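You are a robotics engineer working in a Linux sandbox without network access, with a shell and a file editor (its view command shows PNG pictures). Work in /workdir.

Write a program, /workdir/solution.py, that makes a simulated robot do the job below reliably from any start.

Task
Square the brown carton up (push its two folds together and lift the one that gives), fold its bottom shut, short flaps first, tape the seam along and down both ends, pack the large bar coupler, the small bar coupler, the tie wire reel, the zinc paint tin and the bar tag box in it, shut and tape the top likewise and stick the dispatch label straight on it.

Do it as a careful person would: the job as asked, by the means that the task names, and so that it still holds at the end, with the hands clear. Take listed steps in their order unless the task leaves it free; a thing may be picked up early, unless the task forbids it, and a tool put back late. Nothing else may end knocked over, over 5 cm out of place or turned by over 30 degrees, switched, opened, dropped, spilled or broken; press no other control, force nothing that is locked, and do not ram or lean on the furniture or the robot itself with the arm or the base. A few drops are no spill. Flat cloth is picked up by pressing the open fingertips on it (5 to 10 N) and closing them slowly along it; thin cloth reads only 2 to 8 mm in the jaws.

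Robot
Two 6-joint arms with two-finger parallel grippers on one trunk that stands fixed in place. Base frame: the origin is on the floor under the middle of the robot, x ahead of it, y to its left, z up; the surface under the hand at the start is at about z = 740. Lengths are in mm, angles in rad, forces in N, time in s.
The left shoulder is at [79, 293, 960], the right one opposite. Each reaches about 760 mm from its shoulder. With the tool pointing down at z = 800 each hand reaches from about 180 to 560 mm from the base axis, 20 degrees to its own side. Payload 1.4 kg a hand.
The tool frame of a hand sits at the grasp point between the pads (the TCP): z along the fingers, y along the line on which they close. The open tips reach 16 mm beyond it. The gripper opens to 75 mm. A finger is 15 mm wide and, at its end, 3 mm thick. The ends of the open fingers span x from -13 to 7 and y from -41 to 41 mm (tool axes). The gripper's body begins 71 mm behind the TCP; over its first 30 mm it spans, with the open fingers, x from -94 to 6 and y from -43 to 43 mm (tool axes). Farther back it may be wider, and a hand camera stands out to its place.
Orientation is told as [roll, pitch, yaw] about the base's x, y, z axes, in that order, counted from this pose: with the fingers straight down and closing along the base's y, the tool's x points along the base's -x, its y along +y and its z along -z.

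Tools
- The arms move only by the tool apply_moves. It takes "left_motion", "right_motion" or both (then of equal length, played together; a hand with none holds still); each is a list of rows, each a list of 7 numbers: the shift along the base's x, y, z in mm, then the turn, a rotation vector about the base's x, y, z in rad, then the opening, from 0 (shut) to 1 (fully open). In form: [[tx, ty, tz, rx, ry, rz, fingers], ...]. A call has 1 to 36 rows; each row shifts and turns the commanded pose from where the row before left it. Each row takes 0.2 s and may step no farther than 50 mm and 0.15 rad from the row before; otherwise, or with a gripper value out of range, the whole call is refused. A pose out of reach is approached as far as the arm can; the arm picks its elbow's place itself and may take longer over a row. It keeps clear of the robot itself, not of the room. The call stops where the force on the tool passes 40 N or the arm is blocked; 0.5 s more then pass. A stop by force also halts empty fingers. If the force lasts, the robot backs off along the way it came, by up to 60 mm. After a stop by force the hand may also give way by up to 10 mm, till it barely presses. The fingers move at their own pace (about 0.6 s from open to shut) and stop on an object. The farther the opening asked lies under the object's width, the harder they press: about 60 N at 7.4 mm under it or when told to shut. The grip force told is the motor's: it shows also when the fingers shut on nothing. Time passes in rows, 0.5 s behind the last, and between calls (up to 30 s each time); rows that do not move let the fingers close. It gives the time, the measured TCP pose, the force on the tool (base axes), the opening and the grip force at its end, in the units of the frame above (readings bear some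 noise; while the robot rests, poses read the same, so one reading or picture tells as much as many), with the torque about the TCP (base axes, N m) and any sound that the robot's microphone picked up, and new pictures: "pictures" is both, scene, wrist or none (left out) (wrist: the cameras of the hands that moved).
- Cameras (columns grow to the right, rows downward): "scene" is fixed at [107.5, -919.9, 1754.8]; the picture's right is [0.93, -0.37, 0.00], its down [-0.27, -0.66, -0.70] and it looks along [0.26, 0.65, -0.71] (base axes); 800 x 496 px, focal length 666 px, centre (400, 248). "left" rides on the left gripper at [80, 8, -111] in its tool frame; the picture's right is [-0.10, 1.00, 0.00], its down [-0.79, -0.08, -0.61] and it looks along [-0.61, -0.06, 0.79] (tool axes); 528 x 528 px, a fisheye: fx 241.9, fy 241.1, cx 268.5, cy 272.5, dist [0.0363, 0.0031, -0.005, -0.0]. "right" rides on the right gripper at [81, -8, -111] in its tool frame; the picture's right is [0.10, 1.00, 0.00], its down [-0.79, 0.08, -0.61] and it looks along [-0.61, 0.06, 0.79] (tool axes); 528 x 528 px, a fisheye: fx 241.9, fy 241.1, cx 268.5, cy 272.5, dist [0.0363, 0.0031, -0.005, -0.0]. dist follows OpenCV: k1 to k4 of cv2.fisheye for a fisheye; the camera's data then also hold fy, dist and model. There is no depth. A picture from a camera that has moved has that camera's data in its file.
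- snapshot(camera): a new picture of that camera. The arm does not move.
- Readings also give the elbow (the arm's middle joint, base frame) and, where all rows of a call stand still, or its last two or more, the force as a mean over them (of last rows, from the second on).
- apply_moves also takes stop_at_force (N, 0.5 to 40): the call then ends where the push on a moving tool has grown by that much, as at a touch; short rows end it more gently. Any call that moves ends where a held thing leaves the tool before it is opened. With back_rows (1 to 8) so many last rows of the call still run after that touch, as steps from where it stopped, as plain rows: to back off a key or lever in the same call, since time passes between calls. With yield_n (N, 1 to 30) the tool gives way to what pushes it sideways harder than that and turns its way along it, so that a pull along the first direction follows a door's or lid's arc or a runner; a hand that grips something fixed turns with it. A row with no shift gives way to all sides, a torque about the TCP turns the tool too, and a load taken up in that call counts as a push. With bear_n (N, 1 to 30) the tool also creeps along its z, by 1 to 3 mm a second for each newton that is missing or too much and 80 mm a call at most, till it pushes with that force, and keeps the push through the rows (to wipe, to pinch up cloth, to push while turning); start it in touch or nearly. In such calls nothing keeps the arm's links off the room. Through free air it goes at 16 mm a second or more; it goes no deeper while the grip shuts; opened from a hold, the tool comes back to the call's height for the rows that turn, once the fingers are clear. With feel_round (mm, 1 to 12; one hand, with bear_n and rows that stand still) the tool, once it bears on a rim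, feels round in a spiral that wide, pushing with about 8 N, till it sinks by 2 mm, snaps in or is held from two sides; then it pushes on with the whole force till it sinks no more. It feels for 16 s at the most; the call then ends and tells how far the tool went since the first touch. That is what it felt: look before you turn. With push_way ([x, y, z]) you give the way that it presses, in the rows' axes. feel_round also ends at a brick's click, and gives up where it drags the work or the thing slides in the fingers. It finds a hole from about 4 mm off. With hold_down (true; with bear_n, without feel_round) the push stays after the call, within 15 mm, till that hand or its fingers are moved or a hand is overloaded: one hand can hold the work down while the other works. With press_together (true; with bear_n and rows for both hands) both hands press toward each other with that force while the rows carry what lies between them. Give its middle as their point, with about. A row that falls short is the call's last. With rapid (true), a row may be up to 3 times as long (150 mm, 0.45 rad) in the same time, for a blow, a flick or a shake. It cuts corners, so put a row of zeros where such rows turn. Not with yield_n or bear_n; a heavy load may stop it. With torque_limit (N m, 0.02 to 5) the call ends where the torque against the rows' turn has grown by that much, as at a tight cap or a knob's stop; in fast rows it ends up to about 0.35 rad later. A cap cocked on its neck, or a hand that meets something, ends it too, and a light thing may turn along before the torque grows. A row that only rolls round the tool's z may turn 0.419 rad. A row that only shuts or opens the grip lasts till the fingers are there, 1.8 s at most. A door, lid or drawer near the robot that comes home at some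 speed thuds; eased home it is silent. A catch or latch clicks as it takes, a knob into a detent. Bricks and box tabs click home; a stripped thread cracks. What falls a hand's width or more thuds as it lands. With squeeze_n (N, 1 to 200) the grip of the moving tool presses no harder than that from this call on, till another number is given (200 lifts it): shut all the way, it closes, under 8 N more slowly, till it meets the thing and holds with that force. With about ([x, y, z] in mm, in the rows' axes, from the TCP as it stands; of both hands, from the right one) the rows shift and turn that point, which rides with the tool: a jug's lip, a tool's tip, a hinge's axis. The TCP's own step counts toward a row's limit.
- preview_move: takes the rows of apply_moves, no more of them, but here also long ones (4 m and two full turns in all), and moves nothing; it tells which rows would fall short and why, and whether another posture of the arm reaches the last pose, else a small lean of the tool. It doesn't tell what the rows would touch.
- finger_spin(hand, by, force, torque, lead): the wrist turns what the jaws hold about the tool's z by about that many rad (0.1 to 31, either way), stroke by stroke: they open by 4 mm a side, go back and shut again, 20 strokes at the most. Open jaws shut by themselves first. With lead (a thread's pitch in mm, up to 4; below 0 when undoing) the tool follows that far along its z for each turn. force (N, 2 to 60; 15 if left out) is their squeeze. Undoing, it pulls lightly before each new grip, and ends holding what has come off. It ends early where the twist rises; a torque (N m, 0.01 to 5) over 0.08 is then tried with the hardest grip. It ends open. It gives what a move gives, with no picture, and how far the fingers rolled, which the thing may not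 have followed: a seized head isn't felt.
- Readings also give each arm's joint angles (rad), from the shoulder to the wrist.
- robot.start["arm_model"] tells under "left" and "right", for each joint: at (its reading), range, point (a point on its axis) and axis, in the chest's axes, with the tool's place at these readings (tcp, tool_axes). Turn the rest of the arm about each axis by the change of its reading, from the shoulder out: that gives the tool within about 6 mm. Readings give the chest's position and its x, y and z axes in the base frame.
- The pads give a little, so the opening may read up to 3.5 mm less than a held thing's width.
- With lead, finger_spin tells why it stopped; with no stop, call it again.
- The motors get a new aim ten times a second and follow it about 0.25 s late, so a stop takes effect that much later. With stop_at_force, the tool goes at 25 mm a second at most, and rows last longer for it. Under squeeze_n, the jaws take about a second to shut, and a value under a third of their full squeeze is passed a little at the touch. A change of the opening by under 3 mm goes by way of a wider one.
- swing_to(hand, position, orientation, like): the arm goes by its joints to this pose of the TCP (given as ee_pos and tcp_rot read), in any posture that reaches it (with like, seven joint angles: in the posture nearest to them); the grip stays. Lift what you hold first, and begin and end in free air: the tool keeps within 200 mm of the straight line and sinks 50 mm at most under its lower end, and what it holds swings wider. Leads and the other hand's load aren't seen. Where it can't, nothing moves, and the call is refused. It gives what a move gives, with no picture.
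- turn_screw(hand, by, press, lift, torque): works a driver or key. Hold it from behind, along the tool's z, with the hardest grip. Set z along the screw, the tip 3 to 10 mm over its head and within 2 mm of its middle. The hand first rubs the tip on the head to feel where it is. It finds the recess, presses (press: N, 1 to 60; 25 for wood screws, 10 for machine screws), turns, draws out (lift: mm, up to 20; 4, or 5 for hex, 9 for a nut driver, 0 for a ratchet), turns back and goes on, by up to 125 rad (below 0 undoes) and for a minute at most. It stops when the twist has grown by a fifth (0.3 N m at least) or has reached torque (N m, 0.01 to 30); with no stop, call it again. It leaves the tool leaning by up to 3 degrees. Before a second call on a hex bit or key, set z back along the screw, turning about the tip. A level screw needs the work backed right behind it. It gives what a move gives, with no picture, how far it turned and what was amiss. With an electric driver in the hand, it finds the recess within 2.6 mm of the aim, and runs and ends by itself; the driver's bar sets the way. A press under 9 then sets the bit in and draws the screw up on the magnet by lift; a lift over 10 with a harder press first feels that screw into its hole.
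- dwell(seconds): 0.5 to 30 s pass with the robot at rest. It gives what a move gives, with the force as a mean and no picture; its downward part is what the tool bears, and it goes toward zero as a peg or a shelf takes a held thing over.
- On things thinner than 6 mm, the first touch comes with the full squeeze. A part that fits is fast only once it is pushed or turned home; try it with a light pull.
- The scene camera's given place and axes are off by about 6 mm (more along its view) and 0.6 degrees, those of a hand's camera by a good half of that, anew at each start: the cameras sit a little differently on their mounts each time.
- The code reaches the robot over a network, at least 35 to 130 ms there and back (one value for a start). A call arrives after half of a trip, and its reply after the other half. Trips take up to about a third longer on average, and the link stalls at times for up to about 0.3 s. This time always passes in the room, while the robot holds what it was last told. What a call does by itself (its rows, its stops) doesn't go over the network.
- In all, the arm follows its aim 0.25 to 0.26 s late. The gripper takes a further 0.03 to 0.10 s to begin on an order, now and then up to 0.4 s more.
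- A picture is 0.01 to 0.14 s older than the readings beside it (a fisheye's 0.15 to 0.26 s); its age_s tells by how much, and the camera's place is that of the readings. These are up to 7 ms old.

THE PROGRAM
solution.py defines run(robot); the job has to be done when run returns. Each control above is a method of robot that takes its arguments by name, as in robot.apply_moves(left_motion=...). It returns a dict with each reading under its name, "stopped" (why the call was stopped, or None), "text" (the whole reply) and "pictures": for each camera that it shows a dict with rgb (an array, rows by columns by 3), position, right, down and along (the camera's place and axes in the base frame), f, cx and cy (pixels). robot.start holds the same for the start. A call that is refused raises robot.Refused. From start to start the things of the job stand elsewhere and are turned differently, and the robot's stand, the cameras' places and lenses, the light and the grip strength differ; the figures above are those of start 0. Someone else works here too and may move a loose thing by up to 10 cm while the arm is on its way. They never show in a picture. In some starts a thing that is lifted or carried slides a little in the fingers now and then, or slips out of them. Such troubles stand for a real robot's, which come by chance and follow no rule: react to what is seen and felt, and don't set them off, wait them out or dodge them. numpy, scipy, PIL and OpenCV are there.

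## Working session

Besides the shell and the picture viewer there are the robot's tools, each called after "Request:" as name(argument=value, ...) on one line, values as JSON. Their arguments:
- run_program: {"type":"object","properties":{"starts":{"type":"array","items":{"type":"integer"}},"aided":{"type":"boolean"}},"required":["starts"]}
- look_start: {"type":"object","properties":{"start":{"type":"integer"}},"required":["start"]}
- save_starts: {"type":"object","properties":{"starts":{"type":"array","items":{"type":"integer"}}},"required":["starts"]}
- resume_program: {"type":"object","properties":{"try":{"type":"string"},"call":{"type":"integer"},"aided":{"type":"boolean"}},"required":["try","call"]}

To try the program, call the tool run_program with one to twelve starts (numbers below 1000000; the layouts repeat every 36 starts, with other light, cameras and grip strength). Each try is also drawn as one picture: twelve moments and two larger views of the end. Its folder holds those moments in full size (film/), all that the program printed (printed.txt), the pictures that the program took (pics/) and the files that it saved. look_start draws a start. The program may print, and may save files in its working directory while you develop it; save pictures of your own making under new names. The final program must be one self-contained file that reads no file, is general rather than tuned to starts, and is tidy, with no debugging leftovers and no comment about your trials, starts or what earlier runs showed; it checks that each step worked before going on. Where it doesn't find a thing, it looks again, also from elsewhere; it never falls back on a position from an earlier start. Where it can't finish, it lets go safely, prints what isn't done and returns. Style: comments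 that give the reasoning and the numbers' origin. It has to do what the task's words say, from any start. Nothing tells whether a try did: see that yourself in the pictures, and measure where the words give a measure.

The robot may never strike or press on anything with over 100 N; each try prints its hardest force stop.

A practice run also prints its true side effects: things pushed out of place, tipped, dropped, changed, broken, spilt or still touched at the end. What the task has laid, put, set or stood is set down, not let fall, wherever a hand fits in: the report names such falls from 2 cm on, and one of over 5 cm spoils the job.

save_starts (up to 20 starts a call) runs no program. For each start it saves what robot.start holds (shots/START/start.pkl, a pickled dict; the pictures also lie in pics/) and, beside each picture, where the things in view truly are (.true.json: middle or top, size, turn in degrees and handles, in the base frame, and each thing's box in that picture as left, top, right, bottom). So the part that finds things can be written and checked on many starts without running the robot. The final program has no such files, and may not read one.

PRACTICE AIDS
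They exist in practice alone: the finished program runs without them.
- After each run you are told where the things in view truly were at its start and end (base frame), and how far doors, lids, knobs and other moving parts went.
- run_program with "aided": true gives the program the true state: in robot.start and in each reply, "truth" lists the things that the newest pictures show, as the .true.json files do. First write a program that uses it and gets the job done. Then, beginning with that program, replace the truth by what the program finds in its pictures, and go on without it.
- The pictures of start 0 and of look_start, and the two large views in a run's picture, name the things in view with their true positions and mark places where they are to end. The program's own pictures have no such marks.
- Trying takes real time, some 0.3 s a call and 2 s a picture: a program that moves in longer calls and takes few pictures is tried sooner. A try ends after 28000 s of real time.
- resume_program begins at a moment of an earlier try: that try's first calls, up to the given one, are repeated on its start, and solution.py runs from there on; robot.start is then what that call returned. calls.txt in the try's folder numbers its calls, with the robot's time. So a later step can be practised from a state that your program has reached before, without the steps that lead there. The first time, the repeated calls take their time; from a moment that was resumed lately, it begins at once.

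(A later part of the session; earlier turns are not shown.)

```bash
cd /workdir; cat src/66_tape.py src/68_pack.py
```

```text
# ---------------------------------------------------------------------------------------------
# Taping
# ---------------------------------------------------------------------------------------------

# The gun is held across its handle, 50 mm ahead of its middle, with the tool's x to the nose.
GUN_IN_HAND = Frame(vec(-50, 0, -7), rx(180))
# The roller's way, counted from the middle of the seam: the corners begin and end, the tape ends.
CORNER_RADIUS = ROLLER_RADIUS + 6
CORNER_IN = LENGTH / 2 + CARD - 6
CORNER_OUT = CORNER_IN + CORNER_RADIUS * math.pi / 2
TAPE_END = CORNER_OUT + 39  # nearly half way down, where the tape from the other mouth ends
HOLD_DOWN = 16.0  # pressed on the bench with this, the carton does not slide away from the roller


def on_seam(carton, held, way, slope, push=0.0, off=0.0):
    """The gun's roller so far along its way from right to left. At a `slope` of 90 degrees the
    gun's nose points down, at 0 to the right."""
    level = np.clip(way, -CORNER_IN, CORNER_IN)
    bend = np.clip((way - level) / CORNER_RADIUS, -math.pi / 2, math.pi / 2)
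    surface = carton.frame.child((0, level, LONG_RIM + CARD / 2 - 6), about(0, -bend))
    return Aim(surface(0, way - level - bend * CORNER_RADIUS, CORNER_RADIUS + off),
               carton.frame.axes @ pointing(0, 0, slope - 90) @ rx(180) @ held.axes.T,
               force=-push * surface.axes[:, 2], at=held.world(ROLLER))


def taping_way(carton, held):
    """Up the right end and on to the top, along the seam, down the left end, and away until the
    tape parts, 100 mm from where it sticks. It sticks from some 4 N on. The roller is lifted round
    the corners, where the long flaps' ends would catch it."""
    def high(*rows):
        return [on_seam(carton, held, *row) for row in rows]

    def low(*rows):
        """With the hand between the robot's beam below and the left arm above. At over 22
        degrees the blade would scrape the left wall."""
        rises = [880 - on_seam(carton, held, way, 0).point[2] for way, *_ in rows]
        return [on_seam(carton, held, way, np.clip(rise / 3, -12, 22), *rest)
                for rise, (way, *rest) in zip(rises, rows)]
    top, side = CORNER_IN - 8, CORNER_OUT + 4
    corner = [(top, 0), *[(way, 0, 5) for way in np.linspace(top + 5, side - 3, 6)], (side, 0, 4)]
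    return (high((-TAPE_END, 106, 0, 40), (-TAPE_END, 106, 0, 6)),
            high((-TAPE_END, 106), (-TAPE_END, 106, 5), (-side + 3, 106, 5),
                 *[(-way, np.interp(way, (top, side), (95, 106)), 0, 5) for way, *_ in corner[::-1]]),
            high((-top, 95), (-top, 95, 5), (-70, 87, 5)),
            high((0, 50, 5), (50, 15, 5)) + low((top - 10, 5)),
            low((top + 2, 5), *corner),
            low((side,), (side, 5), (TAPE_END, 5), (TAPE_END,), (TAPE_END - 10, 0, 35)),
            high((CORNER_OUT + 15, 30, 0, 70), (CORNER_OUT - 6, 45, 0, 92)))


def on_both_flaps(carton, along, dip, angle, above=0.0):
    """The left hand's open fingertips on both long flaps, 68 mm from their creases."""
    return Aim(carton.frame(0, along, LONG_RIM + 7 + 68 * cos(angle) + above),
               pointing(carton.yaw - 90, dip), min(WIDTH + CARD - 136 * sin(angle), FULL_GAP),
               -np.interp(angle, (45, 85, 90), (0, 8, HOLD_DOWN)) * UP)


def shutting_way(carton, along, dip):
    return [on_both_flaps(carton, along, dip, 45, 40),
            *[on_both_flaps(carton, along, dip, angle) for angle in range(45, 91, 5)]]


SHUTTING_CHOICES = list(itertools.product((30, 45, 60, 75), (35, 40, 45, 50)))


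def steadying_way(carton, across, along, heading, dip, roll):
    """The left fingertips press the carton on the bench, so that it does not give way."""
    aim = Aim(carton.frame(across, along, LONG_RIM + 5), pointing(heading, dip, roll))
    return [aim.shifted(30 * UP), aim, aim.but(force=-HOLD_DOWN * UP)]


STEADYING_CHOICES = list(itertools.product((-30, 0, 30), (-20, 10, 40), range(-70, -19, 10),
                                           range(25, 66, 10), range(-60, 121, 30)))


def swung(gun, angle):
    """The gun after its handle has been pushed round. It turns about the far rim of its hub."""
    middle = gun.frame(140, 26, 0)
    place = middle + rz(angle) @ (gun.frame.origin - middle)
    return replace(gun, x=place[0], y=place[1], yaw=gun.yaw + angle)


def at_gun(gun, held=GUN_IN_HAND, gap=0.0):
    return Aim(gun.frame(*GUN_CENTRE), gun.frame.axes @ held.axes.T, gap, at=held.world(GUN_CENTRE))


def gun_way(gun, skew):
    """The wrist cannot roll far enough to face the handle squarely. So the open fingers come
    down astride it at a `skew`, and swing it round by that much."""
    grip = at_gun(swung(gun, skew), gap=48)
    astride = grip.shifted(gun.frame(50, 0, 0) - swung(gun, skew).frame(50, 0, 0)).but(gap=FULL_GAP)
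    return [astride.shifted(70 * UP), astride, grip, grip.shifted(45 * UP)]


SKEWS = [(skew,) for skew in range(-40, 61, 2)]


def fetch_gun(rig):
    right, known = rig.right, rig.things[GUN]

    def way(_, skew):
        return gun_way(rig.things[GUN], skew)

    skew, = line_up(rig, partial(locate, rig, GUN), way, SKEWS, [right], lambda skew: 2 * abs(skew),
                    least=4, ignore=(GUN,), touch=("bench",))[right]
    print("  gun", skew)  # DEV
    if rig.gun_home is None or apart(known, rig.things[GUN]) > 30:  # then someone else has put it there
        rig.gun_home = rig.things[GUN]
    aims = way(right, skew)
    rig.move({right: [aims[1].shifted(35 * UP)]})
    rig.settle(right, within=2.5)
    rig.move({right: aims[1:3]}, 45)
    rig.note(swung(rig.things[GUN], skew))
    rig.grasp(right, GUN, 20, GUN_IN_HAND)
    rig.move({right: [aims[3].but(gap=0)]}, 45)


def check_gun(rig):
    """See by its roll of tape how the gun lies in the hand: it may slide or tilt on the pads."""
    right, held = rig.right, rig.right.load.frame

    def slid(x):
        return Frame(vec(x[0], 0, x[1]), ry(x[2])).child(held.origin, held.axes)
    result = fit(look(rig, "right"),
                 lambda x: rig.gun_home.prisms(right.tool.child(slid(x).origin, slid(x).axes))[1:2],
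                 (8, 4, 3), 14, spacing=6)
    print("  in hand", result.x, result.support)  # DEV
    if result.support < 0.5:
        raise Setback("the gun has turned in the fingers")
    right.load = replace(right.load, frame=slid(result.x))


def return_gun(rig):
    """Lay the gun down, and with the open fingers swing it back to how it was found."""
    right = rig.right
    if not right.load:
        fetch_gun(rig)
    skew, = rig.best(right, partial(gun_way, rig.gun_home), SKEWS, lambda skew: 2 * abs(skew),
                     touch=("bench",))
    above, astride, grip, lifted = gun_way(rig.gun_home, skew)
    laid = at_gun(swung(rig.gun_home, skew), right.load.frame)
    rig.travel({right: lifted.but(gap=0)}, pace=0.6)
    rig.move({right: [laid.shifted(12 * UP), laid, laid.but(force=-3 * UP)]}, 35)
    rig.release(right, swung(rig.gun_home, skew), grip.gap)
    play = np.clip(skew, -10, 10) * rig.gun_home.frame.axes[:, 1]  # of the handle between the fingers
    rig.move({right: [grip, astride.shifted(play).but(gap=grip.gap), astride, above]}, 45)
    gun = locate(rig, GUN, look(rig, "right", "scene"))
    print("  gun back", I([apart(gun, rig.gun_home), gun.yaw - rig.gun_home.yaw]))  # DEV
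    if apart(gun, rig.gun_home) > 38 or abs(wrap(gun.yaw - rig.gun_home.yaw)) > 22:
        raise Setback("the gun is not back in its place")


def roll(rig, aims):
    """Lead the roller through the aims while the left hand takes up half of its sideways push."""
    left, right = rig.arms
    rig.move({right: aims, left: [left.aim.but(force=-HOLD_DOWN * UP - aim.force * (0.5, 0.5, 0))
                                  for aim in aims]}, 30)
    if not aims[-1].force.any():
        rig.settle(right)
    if norm(right.lag) > 15:
        raise Setback("the roller has left its way")
    print("  roller", I(rig.carton.frame.local(right.tool(*right.aim.at))))  # DEV


def check_tape(rig):
    """Look for tape, which is twice as warm in colour as card, on the seam and both ends."""
    frame, views = rig.carton.frame, look(rig, "scene")
    for where, normal, spots in (
            ("right end", -frame.axes[:, 1], [(0, -LENGTH / 2 - CARD, z) for z in (22, 32, 42)]),
            ("left end", frame.axes[:, 1], [(0, LENGTH / 2 + CARD, z) for z in (22, 32, 42)]),
            ("seam", UP, [(x, y, LONG_RIM + 2) for x in (-8, 8) for y in range(-112, 113, 14)])):
        spots = frame.world(np.array(spots))
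        for _ in range(4):
            good = [view for view in views if view.sees(spots).all()
                    and (unit(view.frame.origin - spots) @ normal).min() > 0.3]
            if any((view.colours(view.project(spots)[None])[..., 0] > 0.76).all() for view in good):
                break
            views = look_afresh(rig, spots.mean(0), normal)
        else:
            raise Setback(f"there is no tape on the {where}")


def tape(rig):
    """Hold the long flaps shut and run the gun over the seam and both ends."""
    left, right = rig.arms
    crease_long_flaps(rig)
    if not right.load:
        put_right(rig)
        fetch_gun(rig)
    rig.travel({right: taping_way(rig.carton, right.load.frame)[0][0]}, pace=0.6)
    chosen = line_up(rig, lambda views: locate_carton(rig, views + look(rig, "scene"), (2, 0, 0, 3, 3)),
                     lambda _, *choice: shutting_way(rig.carton, *choice), SHUTTING_CHOICES, [left],
                     lambda along, dip: (along + abs(dip - 45)) / 8, ignore=("carton",))[left]
    print("  shut", chosen)  # DEV
    check_gun(rig)
    rig.move({left: shutting_way(rig.carton, *chosen)[:1]})
    rig.settle(left, within=2.5)
    rig.maybe = rig.carton, replace(rig.carton, upper=SHUT)
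    rig.move({left: shutting_way(rig.carton, *chosen)}, 50)
    carton = rig.note(rig.maybe[1])
    *first, middle, corner, end, away = taping_way(carton, right.load.frame)
    steady = rig.best(left, partial(steadying_way, carton), STEADYING_CHOICES,
                      lambda across, along, *_: (abs(across) - along) / 8,
                      touch=("carton",), beside=[middle[-1], corner[4], end[2], end[-1]])
    print("  steady", steady)  # DEV
    for part in first:
        roll(rig, part)
    rig.move({left: [left.aim.eased(), left.aim.eased().shifted(60 * UP)]})
    rig.travel({left: PARKED["left"]})
    rig.move({right: middle}, 45)
    rig.travel({left: steadying_way(carton, *steady)[0]}, berth=12)
    rig.move({left: steadying_way(carton, *steady)}, 50)
    for part in (corner, end):
        roll(rig, part)
    rig.move({left: steadying_way(carton, *steady)[::-1]})
    rig.travel({left: PARKED["left"]}, berth=12)
    rig.move({right: away}, 60)
    rig.travel({right: on_seam(carton, right.load.frame, -TAPE_END, 90, 0, 200).shifted(150 * UP)},
               pace=0.6)
    check_tape(rig)
# ---------------------------------------------------------------------------------------------
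# Packing
# ---------------------------------------------------------------------------------------------

# Between the upright flaps the hand has little room, and the left end must stay free for the short
# flap there to be bent down. This layout leaves the most room by the shapes of hand and goods.
# For each good: the turn of the grip (see at_good) and the choice for `stowing`.
SLOTS = {LARGE: (90, vec(-14, -97, 91, 36, -2, 3, 8)), SMALL: (0, vec(35, 24, 91, -4, -15, -12, -8)),
         REEL: (0, vec(50, -43, 129, 20, -10, -10, 2)), TIN: (0, vec(-20, -50, 89, 18, -2, 4, 10)),
         TAGS: (0, vec(-19, 13, 90, -9, 0, 1, 16))}


def grip_width(name, turn):
    return SIZES[name][0 if turn > 45 else 1]


def at_good(good, turn, pitch, lean=0.0, play=20.0):
    """The open fingers around a good, their tips 5 mm above its foot. At a `turn` of 0 they close
    across it, at 90 on its ends. `pitch` tilts the hand alone, `lean` the good with it."""
    width, height = grip_width(good.name, turn), SIZES[good.name][2]
    return Aim(vec(good.x, good.y, good.foot + (height * cos(lean) + width * abs(sin(lean))) / 2),
               rz(good.yaw + turn) @ rx(lean) @ ry(pitch) @ DOWNWARD, min(width + play, FULL_GAP),
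               at=vec(-2.5, 0, TIP[2] - (height / 2 - 5) / cos(pitch)))


def fetching_way(good, turn, pitch, spin=0.0):
    aim = at_good(replace(good, yaw=good.yaw + spin), turn, pitch)
    return [aim.shifted(80 * UP), aim.shifted((SIZES[good.name][2] + 3) * UP), aim]


def spins(name):
    """The turns about the upright after which a good looks the same."""
    return range(0, 360, 15 if name in ROUND else 180)


def all_grips(name):
    return itertools.product((0, 90) if name in (LARGE, SMALL) else (0,), range(-48, 25, 12))


def fetching_room(rig, arm, goods, grip, gone=()):
    """For each of these places of a good, the room that the hand has to take or leave it there."""
    name = goods[0].name
    ways = [fetching_way(good, *grip, spin)[::2] for good in goods for spin in spins(name)]
    return rig.rate(arm, ways, ignore=(name, "carton lower", *gone), touch=("bench",),
                    beside=False).reshape(len(goods), -1).max(1)


def fetch(rig, arm, name, grip):
    def way(_, spin):
        return fetching_way(rig.things[name], *grip, spin)

    park(rig, rig.other(arm))
    spin, = line_up(rig, partial(locate, rig, name), way, [(spin,) for spin in spins(name)], [arm],
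                    ignore=(name, "carton lower"), touch=("bench",))[arm]
    above, over, around = way(arm, spin)
    rig.move({arm: [over]})
    rig.settle(arm, within=2)
    rig.move({arm: [around]}, 45)
    if norm(arm.lag) > 9:
        raise Setback(f"a finger has come down on the {name}")
    held = Frame(around.at, around.axes.T @ rz(rig.things[name].yaw + spin))
    rig.grasp(arm, name, grip_width(name, grip[0]), held)
    rig.move({arm: [above.but(gap=0)]})


def put(rig, arm, good, down, up):
    """Set the held good down by the way `down`, and leave it by the way `up`."""
    shut = [aim.but(gap=0) for aim in down]
    low = [aim for aim in shut if aim.point[2] < shut[-1].point[2] + 20]
    rig.move({arm: shut[:-len(low)]})
    rig.settle(arm, within=2)
    rig.move({arm: [*low, low[-1].but(force=-2 * UP)]}, 45)
    if norm(arm.lag) > 12:
        raise Setback(f"the {good.name} has come down on something")
    rig.release(arm, good, down[-1].gap)
    rig.move({arm: up})


def free_places(rig, name):
    """Places on the bench for a good, with room for the fingers around it."""
    points = np.array(list(itertools.product(range(180, 600, 20), range(-160, 500, 20), [BENCH + 15])))
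    room = np.min([shape.distance(points) for shape in rig.obstacles((name,))], 0)
    return [Thing(name, x, y, 0) for x, y, _ in points[(room > 58) & (rig.bench.distance(points) < -50)]]


def shift(rig, name, places, merits):
    """The left hand moves a good to the best of the places that it can. It returns if it could."""
    left, options = rig.left, []
    for grip in all_grips(name):
        here = fetching_room(rig, left, [rig.things[name]], grip)[0]
        if here > 2 and places:
            room = np.minimum(here, fetching_room(rig, left, places, grip))
            scores = np.where(room > 2, room + merits - abs(grip[1]) / 12 - grip[0] / 45, -np.inf)
            options.append((scores.max(), scores.argmax(), grip))
    score, index, grip = max(options, default=(-np.inf, 0, 0))
    if score == -np.inf:
        return False
    print("  shift", name, grip, I([places[index].x, places[index].y, places[index].yaw, score]))  # DEV
    fetch(rig, left, name, grip)
    way = partial(fetching_way, places[index], *grip)
    aims = way(*rig.best(left, way, [(spin,) for spin in spins(name)], least=-5, touch=("bench",)))
    rig.travel({left: aims[0].but(gap=0)}, pace=0.7)
    put(rig, left, places[index], aims, aims[:1])
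    return True


def make_room(rig, room, *cartons):
    """Put goods aside, away from the carton and where it is to go, for as long as they keep
    room(goods taken as gone) below zero."""
    for _ in GOODS:
        if room(()) >= 0 or room(GOODS) < room(()) + 1:
            return
        zone = [prism for carton in (rig.carton, *cartons) for prism in carton.prisms()]

        def distance(good):
            return min(prism.distance(good.frame.origin) for prism in zone)

        loose = [rig.things[name] for name in GOODS if rig.things[name].foot == BENCH]
        good = max(loose, key=lambda good: room((good.name,)) - distance(good) / 100)
        places = sorted((place for place in free_places(rig, good.name)
                         if place.y > 110 and distance(place) > 100), key=partial(apart, good))
        places = [replace(place, yaw=good.yaw + turn) for place in places[:60:2]
                  for turn in (0, -45, 45, 90)[:1 if good.name in ROUND else 4]]
        if not shift(rig, good.name, places, vec(*[-apart(good, place) / 20 for place in places])):
            raise Setback(f"the {good.name} is in the way")


def stowing(carton, name, choice):
    """The good in its place, and the ways down and up again. It comes down a little beside its
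    place, where there is more room, and goes the rest just above the floor."""
    x, y, heading, pitch, lean, *beside = choice
    turn = SLOTS[name][0]
    good = Thing(name, *carton.ground(x, y, 0)[:2], carton.yaw + heading - turn, FLOOR)
    aim, step = at_good(good, turn, pitch, lean, play=8), carton.ground.axes @ vec(*beside, 0)
    # High up, the wrist cannot bend far enough to point straight down.
    shaft = [aim.shifted(step + z * UP).but(axes=ry(-tilt) @ aim.axes)
             for z, tilt in ((215, 20), (170, 10), (120, 0), (45, 0))]
    return (good, [*shaft, aim.shifted(step + 6 * UP), aim.shifted(4 * UP), aim],
            [aim.shifted(33 * UP), *shaft[::-1]])


def plan_stowing(rig, name):
    """Suit a good's slot to where the carton and the other goods are: the best of many random
    choices are kept, and new ones drawn around them."""
    carton, right, slot = rig.carton, rig.right, SLOTS[name][1]
    others = [shape for shape in rig.obstacles((name, "carton lower", "carton upper"))
              if shape.distance(carton.frame.origin) < 150]
    rules = {"touch": ("bench",), "beside": False}

    def rooms(choices):
        goods, downs, ups = zip(*[stowing(carton, name, choice) for choice in choices])
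        hulls = np.array([good.prisms()[0].hull() for good in goods])
        steps = np.array([down[-3].point - down[-1].point for down in downs])
        # Brushing something sideways does no harm, coming down on it does.
        return np.min([
            rig.rate(right, [down[:5] for down in downs], ignore=("carton lower", *GOODS), **rules),
            rig.rate(right, [[down[-3], down[-1], up[0]] for down, up in zip(downs, ups)],
                     ignore=("carton lower", name), **rules) + 5,
            flap_room(carton, hulls) - 2,
            *[shape.distance(hulls).min(1) + 6 for shape in others],
            *[shape.distance(hulls + steps[:, None]).min(1) for shape in others]], 0)

    best = [(-np.inf, -np.inf, slot)]
    for width in (0, *np.geomspace(1, 0.2, 6)):
        choices = np.array([best[i % len(best)][2] for i in range(60 if width else 1)])
        choices += rig.random.normal(0, width * vec(3, 3, 7, 3, 3, 4, 4), choices.shape)
        room = rooms(choices)
        merits = (np.minimum(room, 8) + 0.3 * room
                  - np.abs(choices - slot) @ vec(0.4, 0.4, 0.02, 0.1, 0.1, 0, 0))
        best = sorted(best + list(zip(merits, room, choices)), key=lambda each: -each[0])[:5]
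    print("  stow", name, I(best[0][:2]), I(best[0][2]))  # DEV
    if best[0][1] < -4:
        raise Setback(f"there is no room for the {name} in the carton")
    return best[0][2]


def flap_room(carton, hulls):
    """How far goods keep from where the left flap swings."""
    return norm(carton.flap("left", 0).local(hulls)[..., ::2]).min(-1) - FLAP


def pass_on(rig, name, grips):
    """The left hand lays a good where the right one can take it with one of the grips."""
    make_room(rig, lambda gone: max(fetching_room(rig, rig.left, [rig.things[name]], grip, gone)[0]
                                    for grip in all_grips(name)) - 2.5)
    places = sorted(free_places(rig, name), key=lambda place: math.hypot(place.x - 340, place.y))
    places = [replace(place, yaw=yaw) for place in places[:40]
              for yaw in range(0, 180, 180 if name in ROUND else 15)]
    for grip in grips:
        room = fetching_room(rig, rig.right, places, grip)
        good = np.argsort(-room.round(), kind="stable")[:min((room > 9).sum(), 20 if name in ROUND else 120)]
        if shift(rig, name, [places[i] for i in good], room[good]):
            return
    raise Setback(f"the {name} cannot be passed to the right hand")


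def take_up(rig, name):
    right, (turn, slot) = rig.right, SLOTS[name]
    # Held by its ends, a coupler may be set down on the next of its six flats.
    grips = [(turn, slot[3] - 60), (turn, slot[3])][turn == 0:]
    for _ in range(3):
        room = [fetching_room(rig, right, [rig.things[name]], grip)[0] for grip in grips]
        if max(room) > 4:
            break
        pass_on(rig, name, grips)
    fetch(rig, right, name, grips[np.argmax(np.minimum(room, 10))])


def pack(rig, name):
    right, slot = rig.right, SLOTS[name][1]
    if not right.load and rig.things[name] in rig.packed:
        return
    if not right.load:
        put_right(rig)
        take_up(rig, name)
    line_up(rig, lambda views: locate_carton(rig, views + look(rig, "scene")),
            lambda _: [stowing(rig.carton, name, slot)[1][0].but(gap=0)], [()], [right])
    put(rig, right, *stowing(rig.carton, name, plan_stowing(rig, name)))
    good = rig.things[name]
    found = search(rig, look(rig, "right", "scene"), name, good.frame.origin, 25, FLOOR)
    print("  want", good.frame.origin, "seen", found and found.frame.origin, "true", TRUTH.get(name, {}).get("centre"), true_carton())  # DEV
```

```bash
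cd /workdir; cat src/70_label.py src/90_run.py dev/tail.py dev/b.py dev/dry.py dev/stubs.py dev/sub.py dev/x_truth.py dev/o dev/tr.py dev/mk.py dev/pic.py dev/mont.py dev/dryall.sh
```

```text
# ---------------------------------------------------------------------------------------------
# Labelling
# ---------------------------------------------------------------------------------------------

LABEL_LENGTH = SIZES[LABEL][0]
PINCH = 17.0  # so much of the label's free end the fingers take
LABEL_ASIDE = 42.0  # from the seam to the label's middle: on one flap, as the board shows it


def strips(frame, bends=(0, 0)):
    """The label as three flat strips. Its frame is where it is pinched, with x along it away from
    the hand and z out of its printed face."""
    parts, hinge = [], frame.child((-PINCH, 0, 0))
    for bend in (0, *bends):
        middle = hinge.child(ZERO, ry(bend)).child((LABEL_LENGTH / 6, 0, 0))
        parts.append(block(LABEL, middle, SIZES[LABEL] / vec(3, 1, 1)))
        hinge = middle.child((LABEL_LENGTH / 6, 0, 0))
    return parts


def fit_label(views, frame, droop=0.0):
    """The label's frame as the views show it, shifted and turned within its own plane; None if
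    they do not show it. `droop` is the likely bend between its strips."""
    def moved(x):
        return frame.child((x[0], x[1], 0), rz(x[2]))
    result = fit(views, lambda x: strips(moved(x), x[3:] + (droop, droop / 4)),
                 (5, 5, 5, droop / 2 + 0.01, droop / 3 + 0.01), 12, paper_edges, spacing=4.0)
    print("  label", result.x, f"{result.support:.2f}", result.count, I(moved(result.x)(40, 0, 0)), I([math.degrees(math.atan2(*moved(result.x).axes[1::-1, 1]))]), {k: TRUTH.get(LABEL, {}).get(k) for k in ("centre", "yaw", "tilt", "foot_top_z")})  # DEV
    return moved(result.x) if result.support > 0.6 else None


def at_label(frame, held, gap=0.0):
    return Aim(frame.origin, frame.axes @ held.axes.T, gap, at=held.origin)


def drawing_way(feeder, skew, dip):
    """From where the camera sees the label, to its free end, and away with it."""
    frame = feeder.frame.child((LABEL_LEAD + LABEL_LENGTH / 2 - PINCH, 0, SIZES[FEEDER][2] / 2), rz(180))

    def at(back, up, steep, gap):
        return Aim(frame(-back, 0, up), frame.axes @ pointing(skew, steep, -90), gap)
    return [at(35, 60, 35, 24), at(28, 2, dip, 24), at(0, 0, dip, 24), at(25, 10, dip, 0),
            at(45, 85, 25, 0)]


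DRAWING_CHOICES = list(itertools.product((-15, -10, -5, 0, 10), (8, 14, 20, 26)))


def label_place(carton, side):
    """The frame of the label when it lies as it should, with its pinched end to the left."""
    return carton.frame.child((side * LABEL_ASIDE, LABEL_LENGTH / 2 - PINCH, LONG_RIM + CARD / 2), rz(-90))


def laying_way(carton, held, side, slope):
    """The hanging end touches down at its place. The hand then swings down around that end, so
    that the label unrolls on the card, and at last draws its sticky lower finger out."""
    place, free = label_place(carton, side), LABEL_LENGTH - PINCH

    def at(angle, back=0, up=0, gap=0):
        arc = (free - (free - 2) * cos(angle) - back, 0, (free - 2) * sin(angle) + up)
        return at_label(place.child(arc, ry(slope)), held, gap)
    hanging, low = slope + 14, slope / 4.5
    return [at(hanging, up=45), at(hanging, up=14), *map(at, np.linspace(hanging, low, 7)),
            at(low, up=4, gap=12), at(low, 40, 4, 12), at(low, 60, 50, 12)]


LAYING_CHOICES = list(itertools.product((-1, 1), (32, 36, 40, 45)))


def laying_cost(side, slope):
    return side + slope


def dab(frame, along, across, heading, dip, roll):
    """The shut fingertips press a spot of the label on."""
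    aim = Aim(frame(along - PINCH, across, 1), pointing(heading, dip, roll))
    return [aim.shifted(14 * UP), aim, aim.but(force=-7 * UP)]


DAB_CHOICES = list(itertools.product(range(30, 91, 15), (50, 60, 70), range(-90, 91, 30)))


def fetch_label(rig):
    left = rig.left

    def way(_, *choice):
        return drawing_way(rig.things[FEEDER], *choice)

    def relook(views):
        locate(rig, FEEDER, views)

    skew, dip = line_up(rig, relook, way, DRAWING_CHOICES, [left],
                        lambda skew, dip: abs(skew) / 3 + dip / 4, touch=(FEEDER,))[left]
    print("  pinch", skew, dip, rig.things[FEEDER], TRUTH.get(FEEDER))  # DEV
    aims = way(left, skew, dip)
    rig.move({left: aims[1:2]})
    rig.settle(left)
    rig.move({left: aims[2:3]}, 35)
    rig.grip(left, 0)
    peek("left")  # DEV
    held = Frame(TIP, pointing(skew, 0, -90).T)
    left.load = Load(LABEL, held, np.vstack([strip.balls() for strip in strips(held, (18, 4))]), 0, ZERO)
    rig.move({left: aims[3:]}, 45)


def stick_label(rig):
    left, right = rig.arms
    if not left.load:
        fetch_label(rig)

    def way(_, *choice):
        return laying_way(rig.carton, left.load.frame, *choice)

    side, slope = line_up(rig, lambda views: locate_carton(rig, views + look(rig, "scene")), way,
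                          LAYING_CHOICES, [left], laying_cost, touch=("carton", *GOODS))[left]
    print("  lay", side, slope)  # DEV
    hanging = left.tool.child(left.load.frame.origin, left.load.frame.axes)
    seen = fit_label(look_afresh(rig, hanging(40, 0, -10), hanging.axes[:, 2], right), hanging, 17)
    if seen is None:
        raise Setback("the label is not in the fingers")
    left.load = replace(left.load, frame=Frame(left.tool.local(seen.origin), left.tool.axes.T @ seen.axes))
    aims, place = way(left, side, slope), label_place(rig.carton, side)
    pose = rig.best(right, lambda *choice: dab(place, 95, 0, *choice) + dab(place, 60, 0, *choice),
                    DAB_CHOICES, lambda heading, dip, roll: (abs(roll) / 3 - dip) / 5, least=-8,
                    touch=("carton",), beside=False)
    print("  dab", pose)  # DEV
    rig.travel({right: dab(place, 150, 0, *pose)[0].shifted(25 * UP)})
    rig.move({left: aims[:2]})
    rig.settle(left)
    rig.move({left: aims[2:-3]}, 35)
    peek("right", "scene")  # DEV
    print("   ", TRUTH.get(LABEL))  # DEV
    first, second = dab(place, 95, 0, *pose), dab(place, 60, 0, *pose)
    rig.move({right: first + first[::-1] + second}, 60)
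    rig.grip(left, aims[-1].gap)
    left.load = None
    rig.move({left: aims[-3:]}, 35)
    peek("left", "scene")  # DEV
    print("   ", TRUTH.get(LABEL))  # DEV
    park(rig, left)
    dabs = [dab(place, along, across, *pose) for across in (0, -27, 27) for along in (30, 10, 57, 84, 104)]
    rig.move({right: second[::-1] + [aim for each in dabs for aim in each + each[::-1]]})
    rig.move({right: [right.aim.shifted(40 * UP)]})
    seen = fit_label(look_afresh(rig, place(40, 0, 0), UP, right), place)
    if seen is None or norm(turn_between(place.axes, seen.axes)) > math.radians(5):
        raise Setback("the label does not lie straight")
# ---------------------------------------------------------------------------------------------
# The job
# ---------------------------------------------------------------------------------------------

STEPS = (("survey", survey), ("square", square_up), ("stand", stand_up), ("fold", lambda rig: (fold_in(rig), crease_long_flaps(rig))), ("tape", tape),
         ("turn", turn_over), ("pack", pack), ("fold top", lambda rig: (fold_in(rig, True), crease_long_flaps(rig))), ("tape top", tape), ("label", stick_label))


def run(robot):
    rig = Rig(robot)
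    for _, step in STEPS:
        step(rig)


# ---- development harness (never part of the final file) ----
import io, os, pickle, sys, time, traceback, base64, zlib
np.set_printoptions(precision=1, suppress=True, linewidth=220)
def I(v): return ','.join(f'{x:.0f}' for x in v)
class _P(pickle.Pickler):
    def persistent_id(s,o):
        if isinstance(o,Tap): return '@robot'
        if isinstance(o,type) and globals().get(o.__name__) is o and o.__module__==Rig.__module__: return o.__name__
def _dumps(o):
    f=io.BytesIO();_P(f).dump(o);return f.getvalue()
def _loads(b,robot=None):
    u=pickle.Unpickler(io.BytesIO(b));u.persistent_load=lambda k:robot if k=='@robot' else globals()[k];return u.load()
TRUTH={};T0=time.time();LIMIT=900
class Tap:
    def __init__(s,robot,n=0):
        s._r=robot;s.start=robot.start;s.Refused=robot.Refused;s.n=n;s.log=[];s.last=robot.start;s.pics=0;s.note(robot.start)
    def note(s,o):
        for t in o.get('truth') or []: TRUTH[t['name'].replace('brown carton ','')]=dict(t,call=s.n)
        if 'left_ee_pos' in o: s.last=o
        odd={x:y for x,y in o.items() if x not in('stopped','text','time_s','truth','pictures','chest position','chest axes','arm_model','taken') and not x.startswith(('left_','right_')) and 'joints allow' not in x}
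        if odd or o.get('stopped'): print('   **',s.n,o.get('stopped') or '',str(odd)[:260])
    def __getattr__(s,k):
        def f(**a):
            if time.time()-T0>LIMIT: raise RuntimeError('watchdog')
            o=getattr(s._r,k)(**a);s.n+=1;s.pics+=len(o.get('pictures') or ());s.note(o);return o
        return f
VERBOSE=False;VIEWS=[];FRIC=[];RESUME=None;HOOK=None;UPTO=99;RIG=None
_play=Rig.play
def _play2(s,tracks,**k):
    before={a:a.sent for a in tracks}
    _play(s,tracks,**k)
    for a,(q,e,g) in tracks.items(): FRIC.append((a.name,s.robot.n,np.vstack([before[a],a.commands(q,e)+a.trim])[-12:],a.read,e[-1]))
Rig.play=_play2
def tell(rig,*arms,tag=''):
    for a in arms or rig.arms: print(f' {rig.robot.n} {tag} {a.name[0]} at',I(a.tool(*a.aim.at)),'lag',I(a.lag),I(np.degrees(turn_between(a.aim.axes,a.tool.axes))),'F',I(rig.robot.last[a.name+'_wrist_force']),f'gap {a.gap:.1f}')
_move=Rig.move
def _move2(s,ways,*a,**k):
    _move(s,ways,*a,**k)
    if VERBOSE: tell(s,*ways,tag=sys._getframe(1).f_code.co_name)
Rig.move=_move2
_vi=View.__init__
def _vi2(s,rig,camera,picture):
    _vi(s,rig,camera,picture)
    VIEWS.append(dict(camera=camera,call=rig.robot.n,pos=np.array(picture['position']),sum=int(s.rgb[::7,::7].sum()),rig=_dumps(rig),truth=dict(TRUTH)))
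View.__init__=_vi2
def hinges():
    return ' '.join(f"{''.join(w[0] for w in n.split())}={t['now']:.0f}{'' if t['call']>=RIG.robot.n-3 else '?'}" for n,t in sorted(TRUTH.items(),key=lambda a:a[0].split()[::-1]) if 'now' in t)
def true_carton():
    c=TRUTH.get('brown carton')
    if not c: return None
    d=rz(c['yaw']+90)[:,0];d*=np.sign(d@(vec(*c['centre'])-RIG.carton.frame.origin));return I([*(vec(*c['centre'])-86.7*d)[:2],wrap(c['yaw']+90,180),c['tilt']])
def peek(*cams):
    look(RIG,*(cams or['scene']));c=TRUTH.get('brown carton',{});print('      truth',true_carton(),hinges())
def run(robot):
    global RIG
    so=sys.stdout;sys.stdout=f=open('out.txt','w');cps={};t0=time.time()
    try:
        if RESUME:
            first,n,blob,tr=pickle.loads(zlib.decompress(base64.b64decode(RESUME)));TRUTH.update(tr);tap=Tap(robot,n);rig=_loads(blob,tap)
            for k,v in Rig(Tap(type('S',(),dict(start=robot.start if 'left_ee_pos' in robot.start else robot.dwell(seconds=.5),Refused=Exception)))).__dict__.items(): rig.__dict__.setdefault(k,v)
            tap.n+='left_ee_pos' not in robot.start
        else: first=0;tap=Tap(robot);rig=Rig(tap)
        RIG=rig
        for i in range(first,min(UPTO,len(STEPS))+1):
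            cps[i]=(i,tap.n,_dumps(rig),dict(TRUTH))
            print(f'== {i}',STEPS[i][0] if i<len(STEPS) else 'END','call',tap.n,'t',tap.last.get('time_s'),'pics',tap.pics,'cpu %.0f wall %.0f'%(time.process_time(),time.time()-t0));f.flush()
            if HOOK: HOOK(rig,i)
            if i<min(UPTO,len(STEPS)): STEPS[i][1](rig)
    except Setback as e:
        print('SETBACK',e,[f'{x.name}:{x.lineno}' for x in traceback.extract_tb(e.__traceback__)[1:]]);tell(rig);peek('left','right','scene')
    except Exception: traceback.print_exc(file=f)
    finally:
        pickle.dump(dict(cps=cps,views=VIEWS,fric=FRIC,truth=TRUTH),open('log.pkl','wb'));f.close();sys.stdout=so
#!/usr/bin/env python3
"""b.py final | b.py [-x extra.py] [-r rundir step] [-u upto] [-v]"""
import sys,glob,pickle,zlib,base64
a=sys.argv[1:]
s='\n\n'.join(open(f).read() for f in sorted(glob.glob('/workdir/src/*.py')))
if 'final' in a: s=''.join(l for l in s.splitlines(True) if not l.rstrip().endswith('# DEV'))
else:
    s+=open('/workdir/dev/tail.py').read()
    if '-v' in a: s+='VERBOSE=True\n'
    if '-t' in a: s+=f'LIMIT={a[a.index("-t")+1]}\n'
    if '-u' in a: s+=f'UPTO={a[a.index("-u")+1]}\n'
    if '-r' in a:
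        i=a.index('-r');cp=pickle.load(open(f'/workdir/runs/{a[i+1]}/log.pkl','rb'))['cps'][int(a[i+2])]
        s+=f'RESUME={base64.b64encode(zlib.compress(pickle.dumps(cp)))!r}\n';print('resume',a[i+1],'call',cp[1])
    if '-x' in a: s+=open(a[a.index('-x')+1]).read()
open('/workdir/solution.py','w').write(s);compile(s,'solution.py','exec')
# dry run of the steps on the stored layouts, perception stubbed out:  dry.py first last layouts...
exec(open('/workdir/dev/off.py').read())
look=lambda rig,*c:[]
def locate_carton(rig,views,hinges=None,*g): return rig.note(g[-1]) if g else rig.carton
def locate(rig,name,*a,**k): return rig.things[name]
def unfold(rig,hold,h):
    rig.move({a:[hold[a](11,0,11)] for a in rig.arms});return 11
if os.path.exists('/workdir/dev/stubs.py'): exec(open('/workdir/dev/stubs.py').read())
if __name__=='__main__':
  for n in sys.argv[3:] or range(36):
    rig=checkpoint(n,int(sys.argv[1])) if '_' in str(n) else layout(int(n));o=[];t0=time.time()
    for name,step in STEPS[int(sys.argv[1]):int(sys.argv[2])+1]:
        try: step(rig);c=rig.carton;o.append(f"{rig.robot.last['time_s']:.0f}s")
        except Setback as e: o.append(f"{name} FAILS {e} "+' '.join(f'{x.name}:{x.lineno}' for x in traceback.extract_tb(e.__traceback__)[1:4]));break
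    c=rig.carton;print(n,*o,I([c.x,c.y,c.yaw]),'cpu %.0f'%(time.time()-t0),flush=True)
peek=lambda *a:None
_g=Rig.grasp
def _g2(s,arm,name,width,*a,**k):
    s.grip=lambda arm,gap,**o:(setattr(arm,'gap',width),setattr(arm,'aim',arm.aim.but(gap=0)));_g(s,arm,name,width,*a,**k);del s.grip
Rig.grasp=_g2
check_gun=check_tape=lambda rig:None
Arm.lag=property(lambda s:ZERO)
search=lambda *a:None;TRUTH['inside top']=dict(centre=0,yaw=0)
fit_label=lambda views,frame,*a:frame
def sub(f,a,b):
    f='/workdir/src/'+[x for x in __import__('os').listdir('/workdir/src') if x.startswith(str(f))][0] if not str(f).endswith('.py') else f
    s=open(f).read();assert s.count(a)==1,(f,a,s.count(a));open(f,'w').write(s.replace(a,b))
def cut(f,a,b,new):
    f='/workdir/src/'+[x for x in __import__('os').listdir('/workdir/src') if x.startswith(str(f))][0] if not str(f).endswith('.py') else f
    s=open(f).read();assert s.count(a)==1,(f,a,s.count(a));i=s.index(a);j=s.index(b,i) if b else len(s);open(f,'w').write(s[:i]+new+s[j:])

# use the truth when the search for a good is off by much, so that the run goes on
_locate=locate
def locate(rig,name,views,middle=None,reach=140):
    if name not in GOODS or middle is not None: return _locate(rig,name,views,middle,reach)
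    k=rig.things[name];t=search(rig,views,name,k.frame.origin,reach,k.foot);T=TRUTH[name]
    yaw=T['yaw']+90*(name in(LARGE,SMALL));u=Thing(name,T['centre'][0],T['centre'][1],k.yaw+(name not in ROUND)*wrap(yaw-k.yaw,180))
    print('  err',name,t and I([t.x-u.x,t.y-u.y,wrap(t.yaw-u.yaw)]))
    return rig.note(t if t and math.hypot(t.x-u.x,t.y-u.y)<9 and abs(wrap(t.yaw-u.yaw))<8 else u)
#!/bin/bash
# o [pattern] : out.txt of the latest run
n=$(ls /workdir/runs | sort | tail -1 | cut -d_ -f1)
for d in /workdir/runs/${n}_*; do echo "# $(basename $d)"; if [ -n "$1" ]; then grep -E "$1|SETBACK|Error|\*\*" $d/out.txt; else cat $d/out.txt; fi | cut -c1-200; done; date +%H:%M
# tr.py run [from]: true hinge angles at each logged view
import pickle,sys
L=pickle.load(open(f'/workdir/runs/{sys.argv[1]}/log.pkl','rb'))
a=int(sys.argv[2]) if len(sys.argv)>2 else 0;b=int(sys.argv[3]) if len(sys.argv)>3 else 10**9
for i,m in enumerate(L['views']):
    if a<=m['call']<=b: print(i,m['call'],m['camera'],' '.join(f"{''.join(w[0] for w in n.split())}={t['now']:.0f}" for n,t in sorted(m['truth'].items(),key=lambda a:a[0].split()[::-1]) if 'now' in t and t['call']==m['call']))
# make a resume blob from a logged view:  mk.py run view step
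import sys,pickle
run,i,step=sys.argv[1],int(sys.argv[2]),int(sys.argv[3])
p=f'/workdir/runs/{run}/log.pkl';L=pickle.load(open(p,'rb'));m=L['views'][i]
import os;os.makedirs(f'/workdir/tmp/cp',exist_ok=True)
pickle.dump(dict(cps={step:(step,m['call'],m['rig'],m['truth'])}),open('/workdir/tmp/cp/log.pkl','wb'));print(m['call'])
# pic.py run first last cols width : logged views with the carton model as known just after
exec(open('/workdir/dev/off.py').read())
r=Run(sys.argv[1]);n=len(r.meta);sel=eval(sys.argv[2]);ims=[];names=[]
for i in sel:
    i%=n;v=r.view(i);ims.append(v.rgb.copy());names.append(f"{i} c{r.meta[i]['call']}")
mont(ims,int(sys.argv[3]),int(sys.argv[4]),names)
import sys,glob
from PIL import Image,ImageDraw
# usage: mont.py out cols width files...
out,cols,w=sys.argv[1],int(sys.argv[2]),int(sys.argv[3]); fs=sys.argv[4:]
ims=[Image.open(f).convert('RGB') for f in fs]
ims=[i.resize((w,int(i.height*w/i.width)),Image.LANCZOS) for i in ims]
rows=[ims[i:i+cols] for i in range(0,len(ims),cols)]
H=[max(i.height for i in r) for r in rows]
M=Image.new('RGB',(cols*w,sum(H)));y=0;k=0
for r,h in zip(rows,H):
    for j,i in enumerate(r):
        M.paste(i,(j*w,y)); d=ImageDraw.Draw(M); t=fs[k].split('/')[-1][:-4]; d.rectangle((j*w,y,j*w+7*len(t),y+12),fill=0); d.text((j*w+2,y),t,fill=(255,255,0));k+=1
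    y+=h
M.save(out)
#!/bin/bash
# dryall.sh first last
cd /workdir; python3 dev/dry.py $1 $2 $(seq 0 2 35) > tmp/d0.txt 2>&1 & python3 dev/dry.py $1 $2 $(seq 1 2 35) > tmp/d1.txt 2>&1; wait
cat tmp/d0.txt tmp/d1.txt | grep -E "${3:-^[0-9]|shift|slide|place}|Error" | awk '{printf "%s", $0; if ($0 ~ /^[0-9]/) print ""}' | sed -E 's/(large|small|tie|zinc|bar) [a-z]+ [a-z]+/\1/g' | cut -c1-${4:-330}
```

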